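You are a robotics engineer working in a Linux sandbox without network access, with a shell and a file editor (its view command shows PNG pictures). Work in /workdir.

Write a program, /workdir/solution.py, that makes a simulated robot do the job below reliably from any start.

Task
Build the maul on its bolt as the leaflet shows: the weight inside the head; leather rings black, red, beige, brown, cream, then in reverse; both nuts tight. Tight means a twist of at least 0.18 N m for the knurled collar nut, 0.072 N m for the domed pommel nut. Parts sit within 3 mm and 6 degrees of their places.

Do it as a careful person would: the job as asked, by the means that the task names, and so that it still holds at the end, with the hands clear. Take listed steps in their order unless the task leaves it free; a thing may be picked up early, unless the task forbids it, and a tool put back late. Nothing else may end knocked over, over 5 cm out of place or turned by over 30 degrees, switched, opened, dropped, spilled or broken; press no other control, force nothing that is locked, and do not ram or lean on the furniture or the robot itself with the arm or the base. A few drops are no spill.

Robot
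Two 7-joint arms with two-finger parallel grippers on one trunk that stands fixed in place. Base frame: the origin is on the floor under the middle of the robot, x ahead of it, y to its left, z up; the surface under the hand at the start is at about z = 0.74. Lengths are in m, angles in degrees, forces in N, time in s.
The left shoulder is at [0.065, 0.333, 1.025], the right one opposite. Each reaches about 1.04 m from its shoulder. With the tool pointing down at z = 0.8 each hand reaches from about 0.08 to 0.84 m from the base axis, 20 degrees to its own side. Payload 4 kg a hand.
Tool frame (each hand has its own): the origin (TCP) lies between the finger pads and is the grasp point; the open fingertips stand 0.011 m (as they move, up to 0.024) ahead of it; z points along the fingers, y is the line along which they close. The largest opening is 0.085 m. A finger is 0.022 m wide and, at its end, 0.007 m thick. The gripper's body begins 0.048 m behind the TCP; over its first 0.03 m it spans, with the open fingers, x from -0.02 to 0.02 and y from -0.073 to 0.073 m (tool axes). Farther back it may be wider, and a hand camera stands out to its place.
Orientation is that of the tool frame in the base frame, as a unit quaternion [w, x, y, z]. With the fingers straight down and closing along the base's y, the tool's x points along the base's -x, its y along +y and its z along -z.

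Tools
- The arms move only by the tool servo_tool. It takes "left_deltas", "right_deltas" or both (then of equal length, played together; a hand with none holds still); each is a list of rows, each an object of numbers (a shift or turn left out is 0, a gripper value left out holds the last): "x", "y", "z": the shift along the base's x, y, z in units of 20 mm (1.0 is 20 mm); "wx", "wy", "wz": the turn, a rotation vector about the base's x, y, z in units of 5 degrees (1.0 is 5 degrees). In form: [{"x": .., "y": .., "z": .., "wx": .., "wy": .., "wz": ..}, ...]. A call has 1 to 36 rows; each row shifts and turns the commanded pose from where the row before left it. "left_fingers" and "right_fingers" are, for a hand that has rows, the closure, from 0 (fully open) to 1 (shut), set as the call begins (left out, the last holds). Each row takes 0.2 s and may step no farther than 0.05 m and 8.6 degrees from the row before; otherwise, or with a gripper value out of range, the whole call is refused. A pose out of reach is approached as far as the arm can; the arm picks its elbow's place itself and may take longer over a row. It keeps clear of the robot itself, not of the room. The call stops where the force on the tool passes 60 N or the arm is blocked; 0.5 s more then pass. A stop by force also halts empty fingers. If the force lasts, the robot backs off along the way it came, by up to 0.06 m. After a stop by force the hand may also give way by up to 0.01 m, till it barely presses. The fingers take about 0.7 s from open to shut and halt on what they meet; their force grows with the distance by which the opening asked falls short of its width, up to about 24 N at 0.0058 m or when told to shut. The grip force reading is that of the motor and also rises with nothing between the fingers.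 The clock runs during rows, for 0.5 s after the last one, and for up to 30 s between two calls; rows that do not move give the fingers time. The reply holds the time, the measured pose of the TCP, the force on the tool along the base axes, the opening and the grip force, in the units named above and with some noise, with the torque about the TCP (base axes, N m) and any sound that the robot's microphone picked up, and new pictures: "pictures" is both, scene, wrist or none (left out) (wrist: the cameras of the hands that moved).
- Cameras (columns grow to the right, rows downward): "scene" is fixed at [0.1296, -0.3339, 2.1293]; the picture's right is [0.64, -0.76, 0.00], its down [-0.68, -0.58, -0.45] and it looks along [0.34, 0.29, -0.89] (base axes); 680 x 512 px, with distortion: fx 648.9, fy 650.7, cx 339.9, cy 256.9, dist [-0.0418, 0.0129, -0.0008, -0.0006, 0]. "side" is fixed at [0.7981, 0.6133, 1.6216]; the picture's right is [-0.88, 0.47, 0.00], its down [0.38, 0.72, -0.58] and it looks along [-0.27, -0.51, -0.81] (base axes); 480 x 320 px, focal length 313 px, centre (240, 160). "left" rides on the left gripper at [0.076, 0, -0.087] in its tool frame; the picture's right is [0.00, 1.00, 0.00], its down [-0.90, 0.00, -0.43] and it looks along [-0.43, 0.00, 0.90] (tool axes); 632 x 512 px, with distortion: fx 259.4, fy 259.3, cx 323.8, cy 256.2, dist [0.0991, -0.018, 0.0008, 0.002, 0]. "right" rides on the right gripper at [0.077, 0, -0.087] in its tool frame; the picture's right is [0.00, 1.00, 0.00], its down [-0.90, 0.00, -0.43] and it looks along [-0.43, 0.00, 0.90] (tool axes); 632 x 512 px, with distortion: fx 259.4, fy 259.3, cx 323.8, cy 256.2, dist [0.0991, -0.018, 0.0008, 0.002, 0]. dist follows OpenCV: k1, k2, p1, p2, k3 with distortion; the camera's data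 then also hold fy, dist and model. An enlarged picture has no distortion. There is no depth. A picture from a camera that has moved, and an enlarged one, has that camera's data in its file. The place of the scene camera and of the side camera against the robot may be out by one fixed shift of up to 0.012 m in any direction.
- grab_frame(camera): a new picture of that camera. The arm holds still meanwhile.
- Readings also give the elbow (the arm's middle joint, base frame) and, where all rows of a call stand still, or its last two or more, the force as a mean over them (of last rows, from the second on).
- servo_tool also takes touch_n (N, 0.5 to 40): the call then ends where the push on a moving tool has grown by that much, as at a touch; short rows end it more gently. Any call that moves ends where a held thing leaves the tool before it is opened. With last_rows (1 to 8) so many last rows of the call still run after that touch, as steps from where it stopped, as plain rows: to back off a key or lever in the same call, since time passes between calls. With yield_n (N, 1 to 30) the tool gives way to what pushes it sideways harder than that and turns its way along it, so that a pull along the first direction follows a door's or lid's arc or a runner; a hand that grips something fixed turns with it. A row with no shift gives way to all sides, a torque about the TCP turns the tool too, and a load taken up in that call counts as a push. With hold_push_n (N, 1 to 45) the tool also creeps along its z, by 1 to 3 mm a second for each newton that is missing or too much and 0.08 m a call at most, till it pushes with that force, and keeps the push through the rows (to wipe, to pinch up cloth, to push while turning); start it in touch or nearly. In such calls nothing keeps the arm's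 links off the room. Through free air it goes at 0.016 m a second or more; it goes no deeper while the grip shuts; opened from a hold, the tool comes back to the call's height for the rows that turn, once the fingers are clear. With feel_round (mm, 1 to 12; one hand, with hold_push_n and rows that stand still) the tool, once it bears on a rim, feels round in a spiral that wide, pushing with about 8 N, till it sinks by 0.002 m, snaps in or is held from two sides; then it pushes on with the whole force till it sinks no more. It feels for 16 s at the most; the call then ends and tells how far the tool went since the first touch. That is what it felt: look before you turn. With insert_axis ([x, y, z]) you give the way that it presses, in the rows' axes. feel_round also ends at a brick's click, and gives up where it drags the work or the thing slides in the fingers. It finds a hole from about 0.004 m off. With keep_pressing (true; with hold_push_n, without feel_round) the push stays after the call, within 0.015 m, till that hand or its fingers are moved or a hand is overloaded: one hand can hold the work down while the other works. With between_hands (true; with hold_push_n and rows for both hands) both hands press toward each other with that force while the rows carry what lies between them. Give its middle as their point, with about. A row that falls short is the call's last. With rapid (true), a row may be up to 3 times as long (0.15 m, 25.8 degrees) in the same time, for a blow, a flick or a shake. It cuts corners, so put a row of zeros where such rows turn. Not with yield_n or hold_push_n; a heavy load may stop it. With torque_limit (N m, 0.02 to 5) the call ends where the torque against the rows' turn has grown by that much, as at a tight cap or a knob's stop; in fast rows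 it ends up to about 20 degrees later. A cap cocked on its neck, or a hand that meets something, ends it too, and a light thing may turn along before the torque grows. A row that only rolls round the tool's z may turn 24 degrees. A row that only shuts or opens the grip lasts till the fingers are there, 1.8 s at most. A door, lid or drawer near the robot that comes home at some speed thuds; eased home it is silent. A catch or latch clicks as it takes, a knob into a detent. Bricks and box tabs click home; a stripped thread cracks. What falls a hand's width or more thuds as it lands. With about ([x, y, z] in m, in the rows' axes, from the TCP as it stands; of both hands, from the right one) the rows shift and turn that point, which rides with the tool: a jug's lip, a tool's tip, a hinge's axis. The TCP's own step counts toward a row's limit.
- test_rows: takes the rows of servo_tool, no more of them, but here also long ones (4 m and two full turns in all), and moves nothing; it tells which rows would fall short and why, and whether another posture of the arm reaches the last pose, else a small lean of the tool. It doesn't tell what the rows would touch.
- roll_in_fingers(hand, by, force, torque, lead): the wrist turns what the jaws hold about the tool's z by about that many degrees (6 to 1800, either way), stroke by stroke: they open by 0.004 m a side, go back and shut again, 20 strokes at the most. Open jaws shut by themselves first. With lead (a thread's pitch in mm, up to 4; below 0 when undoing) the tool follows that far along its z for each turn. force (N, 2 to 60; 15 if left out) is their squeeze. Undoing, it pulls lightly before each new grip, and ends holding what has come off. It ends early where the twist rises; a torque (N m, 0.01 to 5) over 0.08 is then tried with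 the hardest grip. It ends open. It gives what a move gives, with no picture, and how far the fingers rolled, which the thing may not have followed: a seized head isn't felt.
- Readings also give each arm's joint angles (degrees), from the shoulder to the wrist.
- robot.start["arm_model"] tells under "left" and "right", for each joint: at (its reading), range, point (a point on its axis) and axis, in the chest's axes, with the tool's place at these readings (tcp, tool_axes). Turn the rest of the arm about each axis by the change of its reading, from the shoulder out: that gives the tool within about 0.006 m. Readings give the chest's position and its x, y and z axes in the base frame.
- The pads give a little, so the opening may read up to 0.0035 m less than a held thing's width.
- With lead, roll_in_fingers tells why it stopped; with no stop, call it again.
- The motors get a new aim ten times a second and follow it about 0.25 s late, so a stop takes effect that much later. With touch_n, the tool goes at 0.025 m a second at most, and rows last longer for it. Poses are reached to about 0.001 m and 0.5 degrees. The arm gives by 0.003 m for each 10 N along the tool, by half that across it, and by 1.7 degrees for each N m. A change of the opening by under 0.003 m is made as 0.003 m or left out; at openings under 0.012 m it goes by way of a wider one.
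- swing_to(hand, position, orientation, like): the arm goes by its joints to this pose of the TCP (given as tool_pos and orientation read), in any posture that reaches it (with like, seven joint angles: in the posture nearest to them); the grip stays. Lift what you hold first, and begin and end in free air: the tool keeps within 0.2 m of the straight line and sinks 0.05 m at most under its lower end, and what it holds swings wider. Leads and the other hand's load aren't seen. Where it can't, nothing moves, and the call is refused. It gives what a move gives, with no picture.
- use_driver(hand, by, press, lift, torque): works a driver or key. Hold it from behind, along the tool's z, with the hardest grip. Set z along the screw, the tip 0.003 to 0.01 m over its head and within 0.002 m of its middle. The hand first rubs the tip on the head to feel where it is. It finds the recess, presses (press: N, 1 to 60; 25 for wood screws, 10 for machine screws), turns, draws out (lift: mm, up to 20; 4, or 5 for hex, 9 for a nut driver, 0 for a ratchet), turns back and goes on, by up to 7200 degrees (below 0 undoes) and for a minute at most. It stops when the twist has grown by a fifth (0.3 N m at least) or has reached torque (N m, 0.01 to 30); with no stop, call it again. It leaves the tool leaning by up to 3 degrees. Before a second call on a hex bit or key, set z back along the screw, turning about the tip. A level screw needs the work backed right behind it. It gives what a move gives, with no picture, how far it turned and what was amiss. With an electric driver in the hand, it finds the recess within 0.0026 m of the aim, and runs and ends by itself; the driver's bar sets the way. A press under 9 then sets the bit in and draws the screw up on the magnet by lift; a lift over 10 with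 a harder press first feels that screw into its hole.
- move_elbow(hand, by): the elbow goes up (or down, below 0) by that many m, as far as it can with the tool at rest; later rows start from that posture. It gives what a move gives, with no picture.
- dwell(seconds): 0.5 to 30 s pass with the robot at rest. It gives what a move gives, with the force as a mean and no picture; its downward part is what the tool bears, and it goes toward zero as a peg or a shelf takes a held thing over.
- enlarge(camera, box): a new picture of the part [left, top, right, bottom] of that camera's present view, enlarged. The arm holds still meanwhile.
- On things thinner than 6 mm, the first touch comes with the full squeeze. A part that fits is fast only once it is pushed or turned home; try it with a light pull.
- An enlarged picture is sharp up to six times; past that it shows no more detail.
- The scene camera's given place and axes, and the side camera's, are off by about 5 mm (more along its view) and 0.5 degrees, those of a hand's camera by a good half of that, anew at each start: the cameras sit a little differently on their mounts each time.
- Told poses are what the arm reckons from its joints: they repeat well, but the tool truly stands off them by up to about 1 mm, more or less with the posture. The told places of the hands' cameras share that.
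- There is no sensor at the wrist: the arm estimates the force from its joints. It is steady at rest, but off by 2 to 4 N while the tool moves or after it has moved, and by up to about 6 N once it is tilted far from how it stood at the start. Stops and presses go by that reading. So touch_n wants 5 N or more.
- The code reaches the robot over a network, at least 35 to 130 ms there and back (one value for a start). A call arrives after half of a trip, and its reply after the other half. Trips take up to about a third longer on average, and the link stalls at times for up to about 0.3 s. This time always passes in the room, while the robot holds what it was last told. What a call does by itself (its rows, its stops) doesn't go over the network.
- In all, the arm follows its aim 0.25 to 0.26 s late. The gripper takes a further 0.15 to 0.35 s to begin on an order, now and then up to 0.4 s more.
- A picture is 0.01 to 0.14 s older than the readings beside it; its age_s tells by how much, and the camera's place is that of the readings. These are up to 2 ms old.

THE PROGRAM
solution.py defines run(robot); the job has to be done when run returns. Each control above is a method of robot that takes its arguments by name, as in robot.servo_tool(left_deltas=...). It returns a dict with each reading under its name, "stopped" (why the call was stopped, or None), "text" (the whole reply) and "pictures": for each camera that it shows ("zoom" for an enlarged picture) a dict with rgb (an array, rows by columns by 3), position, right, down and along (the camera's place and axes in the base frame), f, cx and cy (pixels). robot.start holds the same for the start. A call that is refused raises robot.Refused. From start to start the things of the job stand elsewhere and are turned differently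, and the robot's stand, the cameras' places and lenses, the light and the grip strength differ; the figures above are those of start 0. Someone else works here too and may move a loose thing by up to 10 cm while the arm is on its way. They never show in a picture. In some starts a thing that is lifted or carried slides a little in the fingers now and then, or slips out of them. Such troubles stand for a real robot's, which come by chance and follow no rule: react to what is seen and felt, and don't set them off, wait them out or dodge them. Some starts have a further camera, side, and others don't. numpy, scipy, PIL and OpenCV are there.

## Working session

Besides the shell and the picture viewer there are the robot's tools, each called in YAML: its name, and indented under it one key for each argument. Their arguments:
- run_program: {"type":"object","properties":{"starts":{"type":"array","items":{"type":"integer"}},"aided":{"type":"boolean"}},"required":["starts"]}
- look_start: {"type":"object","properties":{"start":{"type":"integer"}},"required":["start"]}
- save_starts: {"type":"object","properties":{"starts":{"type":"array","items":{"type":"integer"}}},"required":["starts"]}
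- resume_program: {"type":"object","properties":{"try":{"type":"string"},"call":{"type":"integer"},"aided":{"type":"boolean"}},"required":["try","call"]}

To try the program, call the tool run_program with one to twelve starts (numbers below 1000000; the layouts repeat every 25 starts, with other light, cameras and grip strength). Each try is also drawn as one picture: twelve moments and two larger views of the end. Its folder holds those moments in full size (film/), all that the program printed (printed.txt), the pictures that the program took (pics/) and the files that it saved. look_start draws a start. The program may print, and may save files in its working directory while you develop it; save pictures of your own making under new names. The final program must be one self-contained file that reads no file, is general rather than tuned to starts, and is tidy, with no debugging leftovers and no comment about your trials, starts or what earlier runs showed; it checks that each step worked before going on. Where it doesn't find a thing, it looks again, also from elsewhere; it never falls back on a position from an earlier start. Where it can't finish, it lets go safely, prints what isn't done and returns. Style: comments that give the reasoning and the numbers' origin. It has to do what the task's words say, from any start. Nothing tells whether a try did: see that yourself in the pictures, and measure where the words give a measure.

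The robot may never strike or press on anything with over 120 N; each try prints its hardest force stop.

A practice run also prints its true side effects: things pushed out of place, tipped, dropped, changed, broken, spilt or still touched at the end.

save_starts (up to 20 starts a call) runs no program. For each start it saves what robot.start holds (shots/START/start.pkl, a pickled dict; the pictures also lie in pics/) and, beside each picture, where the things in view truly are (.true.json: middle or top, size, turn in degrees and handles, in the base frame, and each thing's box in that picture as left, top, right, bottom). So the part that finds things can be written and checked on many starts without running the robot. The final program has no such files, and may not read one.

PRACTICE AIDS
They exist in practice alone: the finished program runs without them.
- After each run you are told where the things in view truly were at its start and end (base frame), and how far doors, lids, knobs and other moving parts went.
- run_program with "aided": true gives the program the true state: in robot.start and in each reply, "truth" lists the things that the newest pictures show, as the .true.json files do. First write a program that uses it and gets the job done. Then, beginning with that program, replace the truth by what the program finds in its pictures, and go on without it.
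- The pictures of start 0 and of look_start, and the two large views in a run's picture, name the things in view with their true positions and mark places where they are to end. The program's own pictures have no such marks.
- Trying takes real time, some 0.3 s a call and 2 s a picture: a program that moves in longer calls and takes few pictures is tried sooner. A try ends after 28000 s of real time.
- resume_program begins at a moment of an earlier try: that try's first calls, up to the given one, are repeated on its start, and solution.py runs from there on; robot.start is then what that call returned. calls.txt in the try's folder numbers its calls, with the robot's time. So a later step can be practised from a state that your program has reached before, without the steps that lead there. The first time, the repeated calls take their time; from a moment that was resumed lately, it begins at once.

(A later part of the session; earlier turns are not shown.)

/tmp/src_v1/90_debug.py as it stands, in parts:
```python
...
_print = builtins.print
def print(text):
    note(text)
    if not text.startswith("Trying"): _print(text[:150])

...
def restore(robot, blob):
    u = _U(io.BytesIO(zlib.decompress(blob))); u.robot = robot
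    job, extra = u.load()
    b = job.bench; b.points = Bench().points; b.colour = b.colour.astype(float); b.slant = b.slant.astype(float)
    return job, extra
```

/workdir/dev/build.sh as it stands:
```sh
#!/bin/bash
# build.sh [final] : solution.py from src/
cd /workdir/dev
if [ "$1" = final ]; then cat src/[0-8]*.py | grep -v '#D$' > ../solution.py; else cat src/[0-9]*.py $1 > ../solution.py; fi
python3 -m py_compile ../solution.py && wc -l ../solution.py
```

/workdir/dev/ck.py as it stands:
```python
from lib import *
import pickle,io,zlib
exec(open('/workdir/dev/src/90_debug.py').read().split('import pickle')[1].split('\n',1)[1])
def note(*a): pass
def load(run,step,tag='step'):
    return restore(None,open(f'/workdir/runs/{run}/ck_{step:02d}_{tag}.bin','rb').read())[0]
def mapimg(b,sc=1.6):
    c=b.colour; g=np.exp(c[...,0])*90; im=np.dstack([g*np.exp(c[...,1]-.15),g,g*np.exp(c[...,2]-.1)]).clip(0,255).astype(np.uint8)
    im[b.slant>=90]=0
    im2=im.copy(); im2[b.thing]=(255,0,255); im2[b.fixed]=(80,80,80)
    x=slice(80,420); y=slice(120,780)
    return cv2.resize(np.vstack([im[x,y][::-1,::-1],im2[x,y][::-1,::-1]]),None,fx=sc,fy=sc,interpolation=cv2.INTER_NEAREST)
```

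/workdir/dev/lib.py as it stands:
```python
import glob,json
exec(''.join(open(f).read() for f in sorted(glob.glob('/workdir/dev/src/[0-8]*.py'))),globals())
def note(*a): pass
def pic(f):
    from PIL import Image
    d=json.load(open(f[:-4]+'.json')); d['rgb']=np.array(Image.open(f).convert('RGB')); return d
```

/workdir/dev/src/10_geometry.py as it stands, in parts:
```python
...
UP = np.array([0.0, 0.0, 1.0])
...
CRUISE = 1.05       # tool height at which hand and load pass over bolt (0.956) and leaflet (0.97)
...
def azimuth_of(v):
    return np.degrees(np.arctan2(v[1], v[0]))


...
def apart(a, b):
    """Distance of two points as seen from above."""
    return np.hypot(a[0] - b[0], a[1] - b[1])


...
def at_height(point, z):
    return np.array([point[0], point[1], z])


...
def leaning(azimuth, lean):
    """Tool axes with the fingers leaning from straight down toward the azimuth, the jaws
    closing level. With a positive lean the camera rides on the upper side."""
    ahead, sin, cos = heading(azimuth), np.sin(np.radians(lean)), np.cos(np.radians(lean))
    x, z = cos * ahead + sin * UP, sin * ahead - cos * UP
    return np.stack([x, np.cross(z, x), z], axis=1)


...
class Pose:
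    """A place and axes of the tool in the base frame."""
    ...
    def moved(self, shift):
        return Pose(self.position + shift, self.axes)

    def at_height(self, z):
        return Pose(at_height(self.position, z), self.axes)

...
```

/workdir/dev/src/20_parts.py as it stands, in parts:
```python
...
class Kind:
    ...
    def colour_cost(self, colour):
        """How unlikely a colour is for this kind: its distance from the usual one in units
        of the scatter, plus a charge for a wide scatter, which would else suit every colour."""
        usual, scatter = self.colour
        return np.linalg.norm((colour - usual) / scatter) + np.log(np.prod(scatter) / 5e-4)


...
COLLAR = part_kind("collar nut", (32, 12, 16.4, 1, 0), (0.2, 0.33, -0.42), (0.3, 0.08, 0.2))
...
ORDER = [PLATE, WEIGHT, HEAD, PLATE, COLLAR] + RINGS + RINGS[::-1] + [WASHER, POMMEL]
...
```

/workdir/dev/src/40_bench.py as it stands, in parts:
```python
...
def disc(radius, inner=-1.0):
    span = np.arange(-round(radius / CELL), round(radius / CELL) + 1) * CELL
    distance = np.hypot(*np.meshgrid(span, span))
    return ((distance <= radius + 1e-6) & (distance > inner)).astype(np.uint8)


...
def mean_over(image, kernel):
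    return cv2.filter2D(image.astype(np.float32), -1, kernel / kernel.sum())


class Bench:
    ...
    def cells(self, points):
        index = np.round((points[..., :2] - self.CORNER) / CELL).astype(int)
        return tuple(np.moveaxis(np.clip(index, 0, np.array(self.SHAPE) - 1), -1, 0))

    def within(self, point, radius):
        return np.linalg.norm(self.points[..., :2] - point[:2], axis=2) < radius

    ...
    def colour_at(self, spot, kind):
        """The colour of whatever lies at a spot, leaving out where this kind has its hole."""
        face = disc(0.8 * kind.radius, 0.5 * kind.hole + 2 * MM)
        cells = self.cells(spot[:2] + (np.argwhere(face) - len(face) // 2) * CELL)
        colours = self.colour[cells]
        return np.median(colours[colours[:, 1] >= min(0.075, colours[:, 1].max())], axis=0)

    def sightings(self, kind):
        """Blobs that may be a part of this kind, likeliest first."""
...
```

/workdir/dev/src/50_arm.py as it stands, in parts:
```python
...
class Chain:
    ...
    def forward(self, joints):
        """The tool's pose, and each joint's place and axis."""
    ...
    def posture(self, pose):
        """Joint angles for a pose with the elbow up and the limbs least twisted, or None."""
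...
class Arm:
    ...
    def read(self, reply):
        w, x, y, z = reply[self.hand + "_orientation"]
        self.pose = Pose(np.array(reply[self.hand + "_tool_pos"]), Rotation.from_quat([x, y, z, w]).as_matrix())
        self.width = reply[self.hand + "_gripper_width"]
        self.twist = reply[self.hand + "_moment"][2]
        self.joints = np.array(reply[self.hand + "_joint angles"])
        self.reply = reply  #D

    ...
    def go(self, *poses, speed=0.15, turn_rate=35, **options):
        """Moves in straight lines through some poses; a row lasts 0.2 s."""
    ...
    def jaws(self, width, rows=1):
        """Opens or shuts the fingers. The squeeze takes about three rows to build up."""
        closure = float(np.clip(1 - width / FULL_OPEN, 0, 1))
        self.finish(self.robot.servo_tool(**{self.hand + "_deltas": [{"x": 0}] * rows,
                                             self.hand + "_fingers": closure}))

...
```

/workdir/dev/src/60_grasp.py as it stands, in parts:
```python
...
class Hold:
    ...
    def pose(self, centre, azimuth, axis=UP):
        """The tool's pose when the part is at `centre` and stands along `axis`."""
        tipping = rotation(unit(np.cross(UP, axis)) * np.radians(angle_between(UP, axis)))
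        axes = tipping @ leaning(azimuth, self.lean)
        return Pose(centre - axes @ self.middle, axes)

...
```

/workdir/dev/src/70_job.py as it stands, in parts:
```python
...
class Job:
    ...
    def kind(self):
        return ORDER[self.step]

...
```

```bash
cd /workdir; tail -9 runs/033_start23/calls.txt | tr '\n' ';'; cat > dev/x4.py <<'E'

def run(robot):
    job, extra = restore(robot, open('/workdir/runs/033_start23/ck_08_step.bin', "rb").read())
    arm = job.left
    arm.read(robot.start); arm.aim = arm.pose
    _print(arm.joints, arm.pose.position, arm.width, arm.chain.low, arm.chain.high)
    easy = Pose(at_height(arm.chain.shoulder + [0.42, 0, 0], CRUISE + 0.03), leaning(0, 15))
    x, y, z, w = Rotation.from_matrix(easy.axes).as_quat().tolist()
    try:
        robot.swing_to(hand="left", position=easy.position.tolist(), orientation=[w, x, y, z], like=arm.chain.posture(easy).tolist())
    except robot.Refused as e: _print("A", e)
    up = Pose(arm.pose.position, leaning(azimuth_of(arm.pose.axes[:, 2]), 20))
    _print(arm.go(up), arm.joints, arm.pose.position)
    try:
        arm.read(robot.swing_to(hand="left", position=easy.position.tolist(), orientation=[w, x, y, z], like=arm.chain.posture(easy).tolist()))
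        _print(arm.joints)
    except robot.Refused as e: _print("B", e)
E
dev/build.sh x4.py
```

```text
458 797.6 s enlarge;459 798.9 s servo_tool;460 799.0 s enlarge;461 800.6 s servo_tool;462 803.9 s servo_tool;463 805.5 s servo_tool;464 807.3 s servo_tool;465 807.4 s enlarge;466 810.5 s servo_tool;1663 ../solution.py
```

resume_program:
  try: "033_start23"
  call: 466
  aided: true

```text
start 23: the program ran to its end; ended at 813 s after 3 calls; force stops 0; side effects: maul ring is still touched; picture: runs/034_start23/film.png
truly, at the start (base frame, m): brass head plate middle [0.675, 0.375, 0.759], turned -90.0 degrees; nylon head middle [0.765, 0.375, 0.774], turned -90.0 degrees; brass head plate middle [0.765, 0.295, 0.759], turned -90.0 degrees; steel weight middle [0.802, 0.198, 0.774], turned 53.0 degrees; black leather ring middle [0.551, -0.281, 0.753], turned 13.0 degrees; red leather ring middle [0.499, 0.17, 0.745], turned -68.0 degrees; beige leather ring middle [0.753, -0.181, 0.753], turned -57.0 degrees; brown leather ring middle [0.675, 0.215, 0.753], turned -90.0 degrees; cream leather ring middle [0.691, -0.247, 0.753], turned -117.0 degrees; cream leather ring middle [0.604, 0.181, 0.753], turned 129.0 degrees; brown leather ring middle [0.537, -0.196, 0.751], turned -114.0 degrees; beige leather ring middle [0.617, -0.359, 0.753], turned 91.0 degrees; red leather ring middle [0.484, -0.125, 0.745], turned -159.0 degrees; black leather ring middle [0.533, 0.354, 0.75], turned -113.0 degrees; butt washer middle [0.68, -0.324, 0.758], turned -89.0 degrees; knurled collar nut middle [0.626, 0.277, 0.754], turned -103.0 degrees
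truly, at the end (base frame, m): brass head plate middle [0.675, 0.029, 0.767], turned -124.0 degrees; nylon head middle [0.676, 0.029, 0.796], turned -123.0 degrees; brass head plate middle [0.675, 0.029, 0.825], turned -113.0 degrees; steel weight middle [0.675, 0.029, 0.796], turned 35.0 degrees; black leather ring middle [0.675, 0.03, 0.845], turned 38.0 degrees; red leather ring middle [0.675, 0.03, 0.855], turned -20.0 degrees; beige leather ring middle [0.675, 0.029, 0.865], turned -36.0 degrees; brown leather ring middle [0.664, 0.216, 1.027], turned -92.0 degrees; cream leather ring middle [0.691, -0.247, 0.753], turned -117.0 degrees; cream leather ring middle [0.604, 0.181, 0.753], turned 129.0 degrees; brown leather ring middle [0.537, -0.196, 0.751], turned -114.0 degrees; beige leather ring middle [0.617, -0.359, 0.753], turned 91.0 degrees; red leather ring middle [0.484, -0.125, 0.745], turned -159.0 degrees; black leather ring middle [0.533, 0.354, 0.75], turned -113.0 degrees; butt washer middle [0.68, -0.324, 0.758], turned -89.0 degrees; knurled collar nut middle [0.675, 0.03, 0.834], turned -137.0 degrees
[  40.7   18.7   39.5  109.1  108.8  -14.8 -113.2] [0.6647 0.2164 1.051 ] 0.0326 [-175. -126. -175.    2. -175. -117. -175.] [175. 126. 175. 145. 175. 117. 175.]
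A it found no way there; nothing moved
True [  42.1   36.8   60.4   72.6  139.8  -69.7 -153.1] [0.665  0.2154 1.0505]
B it found no way there; nothing moved
```

```bash
cd /workdir; cat > dev/x4.py <<'E'

def run(robot):
    job, extra = restore(robot, open('/workdir/runs/033_start23/ck_08_step.bin', "rb").read())
    arm = job.left
    arm.read(robot.start); arm.aim = arm.pose
    j0 = arm.joints
    def trace(j1):
        P = [arm.chain.forward(j0 + s * (j1 - j0))[0].position for s in np.linspace(0, 1, 21)]
        return np.round(min(p[2] for p in P), 3)
    def sw(tag, pose, like):
        x, y, z, w = Rotation.from_matrix(pose.axes).as_quat().tolist()
        try:
            arm.read(robot.swing_to(hand="left", position=pose.position.tolist(), orientation=[w, x, y, z], **({} if like is None else dict(like=like.tolist()))))
            arm.aim = pose
            _print(tag, "ok", arm.joints); return True
        except robot.Refused as e: _print(tag, e, None if like is None else trace(like)); return False
    easy = Pose(at_height(arm.chain.shoulder + [0.42, 0, 0], CRUISE + 0.03), leaning(0, 15))
    sw("easy", easy, arm.chain.posture(easy))
    here = arm.pose
    _print(arm.chain.posture(here))
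    for tag, p in (("same", here), ("same lean 30", Pose(here.position, leaning(azimuth_of(here.axes[:, 2]), 30))), ("lower", here.moved(-0.06 * UP)), ("easy low", easy.moved(-0.1 * UP))):
        if sw(tag, p, arm.chain.posture(p)): break
    else:
        sw("nolike", easy, None)
E
dev/build.sh x4.py
```

```text
1670 ../solution.py
```

resume_program:
  try: "033_start23"
  call: 466

```text
start 23: the program ran to its end; ended at 815 s after 6 calls; force stops 0; side effects: maul ring is still touched; picture: runs/035_start23/film.png
truly, at the start (base frame, m): brass head plate middle [0.675, 0.375, 0.759], turned -90.0 degrees; nylon head middle [0.765, 0.375, 0.774], turned -90.0 degrees; brass head plate middle [0.765, 0.295, 0.759], turned -90.0 degrees; steel weight middle [0.802, 0.198, 0.774], turned 53.0 degrees; black leather ring middle [0.551, -0.281, 0.753], turned 13.0 degrees; red leather ring middle [0.499, 0.17, 0.745], turned -68.0 degrees; beige leather ring middle [0.753, -0.181, 0.753], turned -57.0 degrees; brown leather ring middle [0.675, 0.215, 0.753], turned -90.0 degrees; cream leather ring middle [0.691, -0.247, 0.753], turned -117.0 degrees; cream leather ring middle [0.604, 0.181, 0.753], turned 129.0 degrees; brown leather ring middle [0.537, -0.196, 0.751], turned -114.0 degrees; beige leather ring middle [0.617, -0.359, 0.753], turned 91.0 degrees; red leather ring middle [0.484, -0.125, 0.745], turned -159.0 degrees; black leather ring middle [0.533, 0.354, 0.75], turned -113.0 degrees; butt washer middle [0.68, -0.324, 0.758], turned -89.0 degrees; knurled collar nut middle [0.626, 0.277, 0.754], turned -103.0 degrees
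truly, at the end (base frame, m): brass head plate middle [0.675, 0.029, 0.767], turned -124.0 degrees; nylon head middle [0.676, 0.029, 0.796], turned -123.0 degrees; brass head plate middle [0.675, 0.029, 0.825], turned -113.0 degrees; beige leather ring middle [0.675, 0.029, 0.865], turned -36.0 degrees; brown leather ring middle [0.473, 0.334, 1.058], turned -81.0 degrees; cream leather ring middle [0.691, -0.247, 0.753], turned -117.0 degrees; cream leather ring middle [0.604, 0.181, 0.753], turned 129.0 degrees; brown leather ring middle [0.537, -0.196, 0.751], turned -114.0 degrees; beige leather ring middle [0.617, -0.359, 0.753], turned 91.0 degrees; red leather ring middle [0.484, -0.125, 0.745], turned -159.0 degrees; black leather ring middle [0.533, 0.354, 0.75], turned -113.0 degrees; butt washer middle [0.68, -0.324, 0.758], turned -89.0 degrees; knurled collar nut middle [0.675, 0.03, 0.834], turned -137.0 degrees; domed pommel nut middle [0.614, -0.18, 0.757], turned 14.0 degrees; maul head board middle [0.675, 0.295, 0.748], turned -90.0 degrees; maul handle board middle [0.678, -0.244, 0.748], turned -89.0 degrees
easy it found no way there; nothing moved 1.051
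[  8.77157738  16.53847432  -1.7458324  108.22851472  -2.21792879
   5.10434628   3.03981282]
same it found no way there; nothing moved 1.051
same lean 30 it found no way there; nothing moved 1.051
lower it found no way there; nothing moved 0.991
easy low it found no way there; nothing moved 0.98
nolike ok [  71.8   20.3   97.2   99.6  152.6  -70.4 -150.2]
```

```bash
cd /workdir/runs; grep -B2 -A1 "swing refused" 028_start12/log.txt 028_start14/log.txt 033_start3/log.txt | cut -c1-190; grep -h "swing refused" 0[01]*/log.txt 02[0-7]*/log.txt 2>/dev/null| head
```

```text
028_start12/log.txt-grasp left az 109.1 lean 50 roll 9.3e-18 overhang -21.5
028_start12/log.txt-in hand [0.7 -0.0 -0.3] 50.1 0.707 w 0.0296 {err -2.1 0.7 0.7 tilt 90 yaw 179.0}
028_start12/log.txt:swing refused [0.6 53.1 -5.5 35.3 -35.1 89.6 -93.2] [16.0 25.6 -11.7 94.8 -43.9 17.2 59.6]
028_start12/log.txt-line up [2.3 0.0 0.0] 47.4 0.859 tip [0.3 0.4 -0.0] 0.905
--
028_start12/log.txt-in hand [-1.2 -0.0 -1.4] -34.9 0.72 w 0.0516 {err 0.9 2.0 0.4 tilt 90 yaw 36.0}
028_start12/log.txt-set down at [0.510 0.080 0.766] lean -34.9
028_start12/log.txt:swing refused [-5.5 64.2 -4.4 23.7 -42.9 56.9 79.0] [47.3 41.1 2.3 55.7 28.3 101.5 59.8]
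028_start12/log.txt-identify nylon head [509.4 81.3 766.1] 0 0.663 {err -0.6 2.3 0.1 tilt 180 yaw 12.0} colour [49.3 19.4 18.5]
--
028_start14/log.txt-Trying again: the hand has no room at the bolt.
028_start14/log.txt-set down at [0.586 -0.350 0.754] lean 49.9
028_start14/log.txt:swing refused [-9.8 24.5 -4.5 95.9 -52.8 69.3 112.8] [-8.7 4.3 -6.2 124.1 -8.0 1.7 8.9]
028_start14/log.txt-identify collar nut [666.7 -380.0 753.9] 0 0.267 {err 80.7 -30.0 -0.1 tilt 0 yaw -154.0} colour [12.5 32.3 -16.5]
--
028_start14/log.txt-Trying again: the hand has no room at the bolt.
028_start14/log.txt-set down at [0.548 -0.244 0.746] lean 50.0
028_start14/log.txt:swing refused [-13.7 4.5 -11.3 124.1 -4.4 1.5 5.5] [-22.4 22.8 -2.7 98.7 -53.3 70.1 114.9]
028_start14/log.txt-right STOP stopped in row 9 (right hand): the held thing left the tool; the commanded pose is now the measured one [0.544 -0.256 0.797] [0.3 2.7 0.1]
--
033_start3/log.txt-grasp left az 60.0 lean 50 roll 2.78e-17 overhang 4
033_start3/log.txt-in hand [-2.1 -0.0 -0.2] 49.5 0.866 w 0.0476 {err 2.1 1.5 0.2 tilt 0 yaw -88.0}
033_start3/log.txt:swing refused [39.2 31.0 5.8 84.8 51.4 67.9 -105.3] [38.0 32.5 -0.3 81.6 -1.0 16.3 1.4]
033_start3/log.txt-left STOP stopped (left hand): the held thing left the tool; the commanded pose is now the measured one [0.515 0.328 1.052] [-1.0 1.2 -1.0]
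```

```bash
cd /workdir; cat > dev/x4.py <<'E'

def run(robot):
    job, extra = restore(robot, open('/workdir/runs/033_start23/ck_08_step.bin', "rb").read())
    arm = job.left
    arm.read(robot.start); arm.aim = arm.pose
    j0 = arm.joints
    def sw(tag, pose, like):
        x, y, z, w = Rotation.from_matrix(pose.axes).as_quat().tolist()
        try:
            r = robot.swing_to(hand="left", position=pose.position.tolist(), orientation=[w, x, y, z], **({} if like is None else dict(like=like.tolist())))
            arm.read(r)
            arm.aim = pose
            _print(tag, "ok", arm.joints, r["t"]); return True
        except robot.Refused as e: _print(tag, e, like.round()); return False
    easy = Pose(at_height(arm.chain.shoulder + [0.42, 0, 0], CRUISE + 0.03), leaning(0, 15))
    j1 = arm.chain.posture(easy)
    for s in (0.25, 0.5, 0.75, 1):
        j = j0 + s * (j1 - j0)
        sw(s, arm.chain.forward(j)[0], j)
    for s in (0.5, 0.25, 0):
        j = j0 + s * (j1 - j0)
        sw(s, arm.chain.forward(j)[0], j)
    sw("loaded", easy, j1)
    arm.jaws(0.06)
    sw("empty", easy, j1)
E
dev/build.sh x4.py
```

```text
1671 ../solution.py
```

resume_program:
  try: "033_start23"
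  call: 466

```text
start 23: the program ran to its end; ended at 836 s after 10 calls; force stops 0; side effects: none; picture: runs/036_start23/film.png
truly, at the start (base frame, m): brass head plate middle [0.675, 0.375, 0.759], turned -90.0 degrees; nylon head middle [0.765, 0.375, 0.774], turned -90.0 degrees; brass head plate middle [0.765, 0.295, 0.759], turned -90.0 degrees; steel weight middle [0.802, 0.198, 0.774], turned 53.0 degrees; black leather ring middle [0.551, -0.281, 0.753], turned 13.0 degrees; red leather ring middle [0.499, 0.17, 0.745], turned -68.0 degrees; beige leather ring middle [0.753, -0.181, 0.753], turned -57.0 degrees; brown leather ring middle [0.675, 0.215, 0.753], turned -90.0 degrees; cream leather ring middle [0.691, -0.247, 0.753], turned -117.0 degrees; cream leather ring middle [0.604, 0.181, 0.753], turned 129.0 degrees; brown leather ring middle [0.537, -0.196, 0.751], turned -114.0 degrees; beige leather ring middle [0.617, -0.359, 0.753], turned 91.0 degrees; red leather ring middle [0.484, -0.125, 0.745], turned -159.0 degrees; black leather ring middle [0.533, 0.354, 0.75], turned -113.0 degrees; butt washer middle [0.68, -0.324, 0.758], turned -89.0 degrees; knurled collar nut middle [0.626, 0.277, 0.754], turned -103.0 degrees
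truly, at the end (base frame, m): brass head plate middle [0.675, 0.029, 0.767], turned -124.0 degrees; nylon head middle [0.676, 0.029, 0.796], turned -123.0 degrees; brass head plate middle [0.675, 0.029, 0.825], turned -113.0 degrees; beige leather ring middle [0.675, 0.029, 0.865], turned -36.0 degrees; brown leather ring middle [0.675, 0.225, 0.753], turned -93.0 degrees; cream leather ring middle [0.691, -0.247, 0.753], turned -117.0 degrees; cream leather ring middle [0.604, 0.181, 0.753], turned 129.0 degrees; brown leather ring middle [0.537, -0.196, 0.751], turned -114.0 degrees; beige leather ring middle [0.617, -0.359, 0.753], turned 91.0 degrees; red leather ring middle [0.484, -0.125, 0.745], turned -159.0 degrees; black leather ring middle [0.533, 0.354, 0.75], turned -113.0 degrees; butt washer middle [0.68, -0.324, 0.758], turned -89.0 degrees; knurled collar nut middle [0.675, 0.03, 0.834], turned -137.0 degrees; domed pommel nut middle [0.614, -0.18, 0.757], turned 14.0 degrees; maul head board middle [0.675, 0.295, 0.748], turned -90.0 degrees; maul handle board middle [0.678, -0.244, 0.748], turned -89.0 degrees
0.25 ok [ 30.   15.   29.3 106.5  86.2   4.8 -89.5] 812.9
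0.5 ok [ 19.9  11.2  20.  103.8  54.1  23.7 -55.8] 815.1
0.75 ok [ 11.6   7.6  12.5 100.8  26.   43.3 -26.6] 817.5
1 ok [ 6.9  3.9  8.3 98.1 -0.8 63.2  1.6] 819.7
0.5 ok [ 21.2  11.4  21.4 103.7  53.9  23.6 -55.8] 823.7
0.25 ok [ 32.4  15.2  32.4 106.4  80.6   3.5 -84. ] 825.9
0 ok [  41.7   18.8   40.8  108.9  109.3  -15.3 -114. ] 828.2
loaded it found no way there; nothing moved [-1.  4. -0. 98. -0. 63.  1.]
empty ok [ 0.1  3.9  0.9 98.1 -0.1 63.   0.9] 836.3
```

```bash
cd /workdir/dev; cat > t1.py <<'E'
from ck import *
import os,re
for run in sorted(glob.glob('/workdir/runs/033_*')):
    r=os.path.basename(run)
    if not os.path.exists(run+'/ck_04_step.bin'): continue
    job=load(r,4); b=job.bench; kind=COLLAR
    L=open(run+'/log.txt').read().split('===== 4')[1]
    f=np.array(re.search(r'final \[([^\]]*)\]',L)[1].split(),float)/1000
    loose = b.thing & ~b.fixed & ~b.within(b.bolt, 0.028); rr=kind.radius
    ins=mean_over(loose, disc(rr)); out=mean_over(b.thing, disc(1.9*rr,1.4*rr))
    print(r,f, 'at true', ins[b.cells(f)].round(2), out[b.cells(f)].round(2), b.colour_at(f,kind).round(2), b.slant[b.cells(f)].round(), 'identifies', L.split('final')[0].count('identify'))
    for s in b.sightings(kind)[:5]:
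        c=b.colour_at(s,kind); print('   ',s[:2].round(3),'*' if apart(s,f)<0.02 else ' ',c.round(2),round(kind.colour_cost(c),1),round(min(o.colour_cost(c) for o in ORDER),1),ins[b.cells(s)].round(2),out[b.cells(s)].round(2))
    if r.endswith('t1'): cv2.imwrite('/workdir/view/m.png',mapimg(b,1.4)[...,::-1])
E
OMP_NUM_THREADS=1 python3 t1.py
```

```text
033_start1 [0.5725 0.1722 0.7545] at true 1.0 0.01 [ 0.28  0.29 -0.39] 26.0 identifies 6
    [0.572 0.17 ] * [ 0.41  0.28 -0.37] 3.2 3.2 1.0 0.0
    [ 0.622 -0.364]   [ 0.13  0.42 -0.22] 3.8 1.1 1.0 0.04
    [0.718 0.298]   [ 0.11  0.37 -0.11] 3.9 0.5 1.0 0.0
    [ 0.724 -0.162]   [-0.28  0.44 -0.69] 4.8 2.1 1.0 0.0
    [ 0.662 -0.132]   [ 0.16  0.41 -0.22] 3.7 1.0 1.0 0.13
033_start14 [0.7054 0.0059 0.7543] at true 1.0 0.03 [ 0.47  0.22 -0.06] 14.0 identifies 5
    [ 0.746 -0.45 ]   [ 0.13  0.41 -0.22] 3.7 0.9 1.0 0.0
    [ 0.668 -0.386]   [ 0.13  0.41 -0.21] 3.7 0.9 1.0 0.0
    [ 0.744 -0.57 ]   [-0.28  0.41 -0.62] 4.4 1.7 1.0 0.0
    [0.674 0.174]   [ 0.12  0.36 -0.09] 4.0 0.9 1.0 0.0
    [0.762 0.082]   [ 0.37  0.35 -0.38] 2.9 2.9 1.0 0.48
033_start16 [0.5704 0.0983 0.7543] at true 1.0 0.05 [ 0.3   0.21 -0.04] 14.0 identifies 4
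    [ 0.754 -0.462]   [ 0.19  0.42 -0.22] 3.7 1.1 1.0 0.0
    [ 0.684 -0.46 ]   [ 0.12  0.41 -0.21] 3.7 0.9 1.0 0.0
    [0.724 0.104]   [ 0.1   0.36 -0.11] 3.9 0.6 1.0 0.0
    [ 0.594 -0.396]   [-0.32  0.43 -0.66] 4.7 2.0 1.0 0.0
    [0.65 0.13]   [ 0.3   0.27 -0.35] 3.2 3.2 1.0 0.45
033_start23 [0.6273 0.2759 0.7543] at true 1.0 -0.0 [ 0.26  0.31 -0.37] 12.0 identifies 5
    [0.626 0.276] * [ 0.29  0.31 -0.39] 2.7 2.7 1.0 0.0
    [ 0.756 -0.182]   [-0.41  0.36 -0.12] 4.8 4.0 0.98 0.0
    [0.676 0.376]   [ 0.08  0.35 -0.07] 4.1 1.3 0.99 0.0
    [0.678 0.376]   [ 0.08  0.35 -0.07] 4.1 1.3 0.99 0.0
    [ 0.614 -0.176]   [-0.23  0.41 -0.62] 4.2 1.5 1.0 0.0
033_start4 [0.7245 0.1953 0.7539] at true 1.0 -0.0 [ 0.38  0.33 -0.42] 5.0 identifies 1
    [0.724 0.196] * [ 0.38  0.33 -0.42] 2.9 2.9 1.0 -0.0
    [ 0.73 -0.37]   [ 0.15  0.42 -0.21] 3.8 0.9 1.0 0.0
    [ 0.754 -0.206]   [ 0.17  0.42 -0.2 ] 3.8 0.9 1.0 0.0
    [ 0.842 -0.396]   [-0.22  0.41 -0.65] 4.4 1.6 1.0 0.0
    [0.724 0.276]   [ 0.12  0.36 -0.1 ] 4.0 0.8 1.0 -0.0
```

View /workdir/view/m.png

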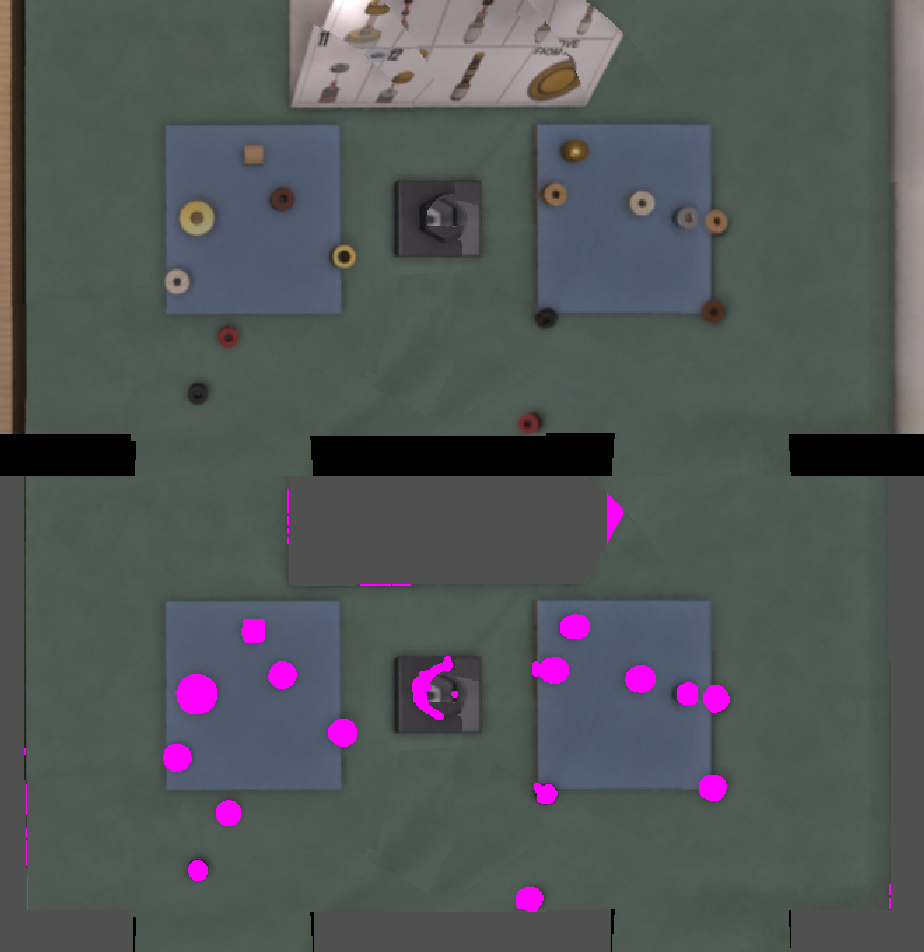

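```bash
cd /workdir/runs; python3 - <<'E'
import glob,re,collections
import numpy as np
T=collections.defaultdict(list);F=collections.defaultdict(list);C=collections.defaultdict(list);CL=collections.defaultdict(list)
for d in sorted(glob.glob('028_*')+glob.glob('033_*')):
    for l in open(d+'/log.txt'):
        m=re.match(r'identify (\w+ \w+) \[[^\]]*\] (\S+) (\S+) \{err (\S+) (\S+) (\S+) tilt (\S+).*colour \[([^\]]*)\]',l)
        if m:
            ok=np.hypot(float(m[4]),float(m[5]))<13
            (T if ok else F)[m[1],float(m[2])>50].append(float(m[3]))
            if ok: C[m[1]].append(np.array(m[8].split(),float))
        m=re.match(r'closer \[[^\]]*\] (\S+) (\S+) ',l)
        if m: CL[float(m[1])>50].append(float(m[2]))
for k in sorted(set(T)|set(F)): print(k,'true',len(T[k]),np.round(sorted(T[k])[:4],2),'false',len(F[k]),np.round(sorted(F[k])[-4:],2))
for k in ('collar nut','brass plate','butt washer'): print(k, np.unique(np.round(C[k]),axis=0).astype(int).tolist())
for k in CL: print(k,np.round(sorted(set(np.round(CL[k],2)))[:22],2))
E
```

```text
('beige ring', False) true 18 [0.66 0.69 0.7  0.7 ] false 0 []
('beige ring', True) true 0 [] false 16 [0.41 0.41 0.41 0.42]
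('black ring', False) true 17 [0.71 0.73 0.74 0.76] false 0 []
('brass plate', False) true 29 [0.52 0.58 0.58 0.6 ] false 0 []
('brown ring', False) true 15 [0.76 0.77 0.78 0.79] false 0 []
('butt washer', False) true 7 [0.55 0.56 0.56 0.57] false 0 []
('collar nut', False) true 23 [0.6  0.61 0.61 0.63] false 76 [0.39 0.4  0.4  0.7 ]
('collar nut', True) true 1 [0.73] false 40 [0.41 0.42 0.42 0.42]
('cream ring', False) true 17 [0.61 0.61 0.64 0.66] false 3 [0.28 0.31 0.39]
('cream ring', True) true 0 [] false 2 [0.26 0.27]
('nylon head', False) true 33 [0.52 0.53 0.53 0.53] false 1 [0.12]
('nylon head', True) true 2 [0.89 0.89] false 0 []
('red ring', False) true 17 [0.76 0.77 0.77 0.78] false 0 []
('steel weight', False) true 23 [0.63 0.64 0.67 0.67] false 12 [0.22 0.23 0.25 0.37]
('steel weight', True) true 42 [0.37 0.49 0.5  0.51] false 9 [0.3  0.35 0.36 0.41]
collar nut [[-36, 25, -43], [-11, 40, -57], [11, 39, -49], [13, 40, -51], [22, 39, -52], [23, 39, -53], [24, 39, -52], [26, 39, -51], [30, 29, -36], [31, 22, 6], [32, 39, -50], [37, 20, -9], [37, 34, -44], [38, 31, -44], [42, 37, -49], [43, 26, -29], [44, 37, -50], [46, 37, -50], [49, 36, -49], [51, 21, -8], [51, 24, -26], [52, 22, -9], [60, 27, -34]]
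brass plate [[10, 43, -67], [18, 42, -64], [19, 42, -64], [27, 43, -64], [30, 30, -56], [33, 23, -54], [34, 29, -39], [35, 38, -56], [36, 19, -42], [36, 22, -17], [36, 32, -44], [36, 37, -54], [36, 38, -56], [37, 22, -19], [37, 40, -60], [38, 22, -28], [39, 38, -55], [40, 38, -55], [41, 27, -38], [41, 35, -50], [42, 23, -29], [44, 30, -43], [44, 32, -49], [48, 29, -39], [49, 24, -32], [52, 27, -35], [52, 28, -36]]
butt washer [[31, 22, 21], [36, 19, 16], [37, 17, 22], [40, 20, 17], [41, 18, 21], [50, 20, 12], [54, 20, 12]]
False [0.02 0.1  0.11 0.12 0.13 0.17 0.28 0.29 0.43 0.44 0.46 0.47 0.48 0.49
 0.5  0.51 0.52 0.53 0.54 0.55 0.56 0.57]
True [0.14 0.15 0.2  0.23 0.68 0.69 0.7  0.74 0.77]
```

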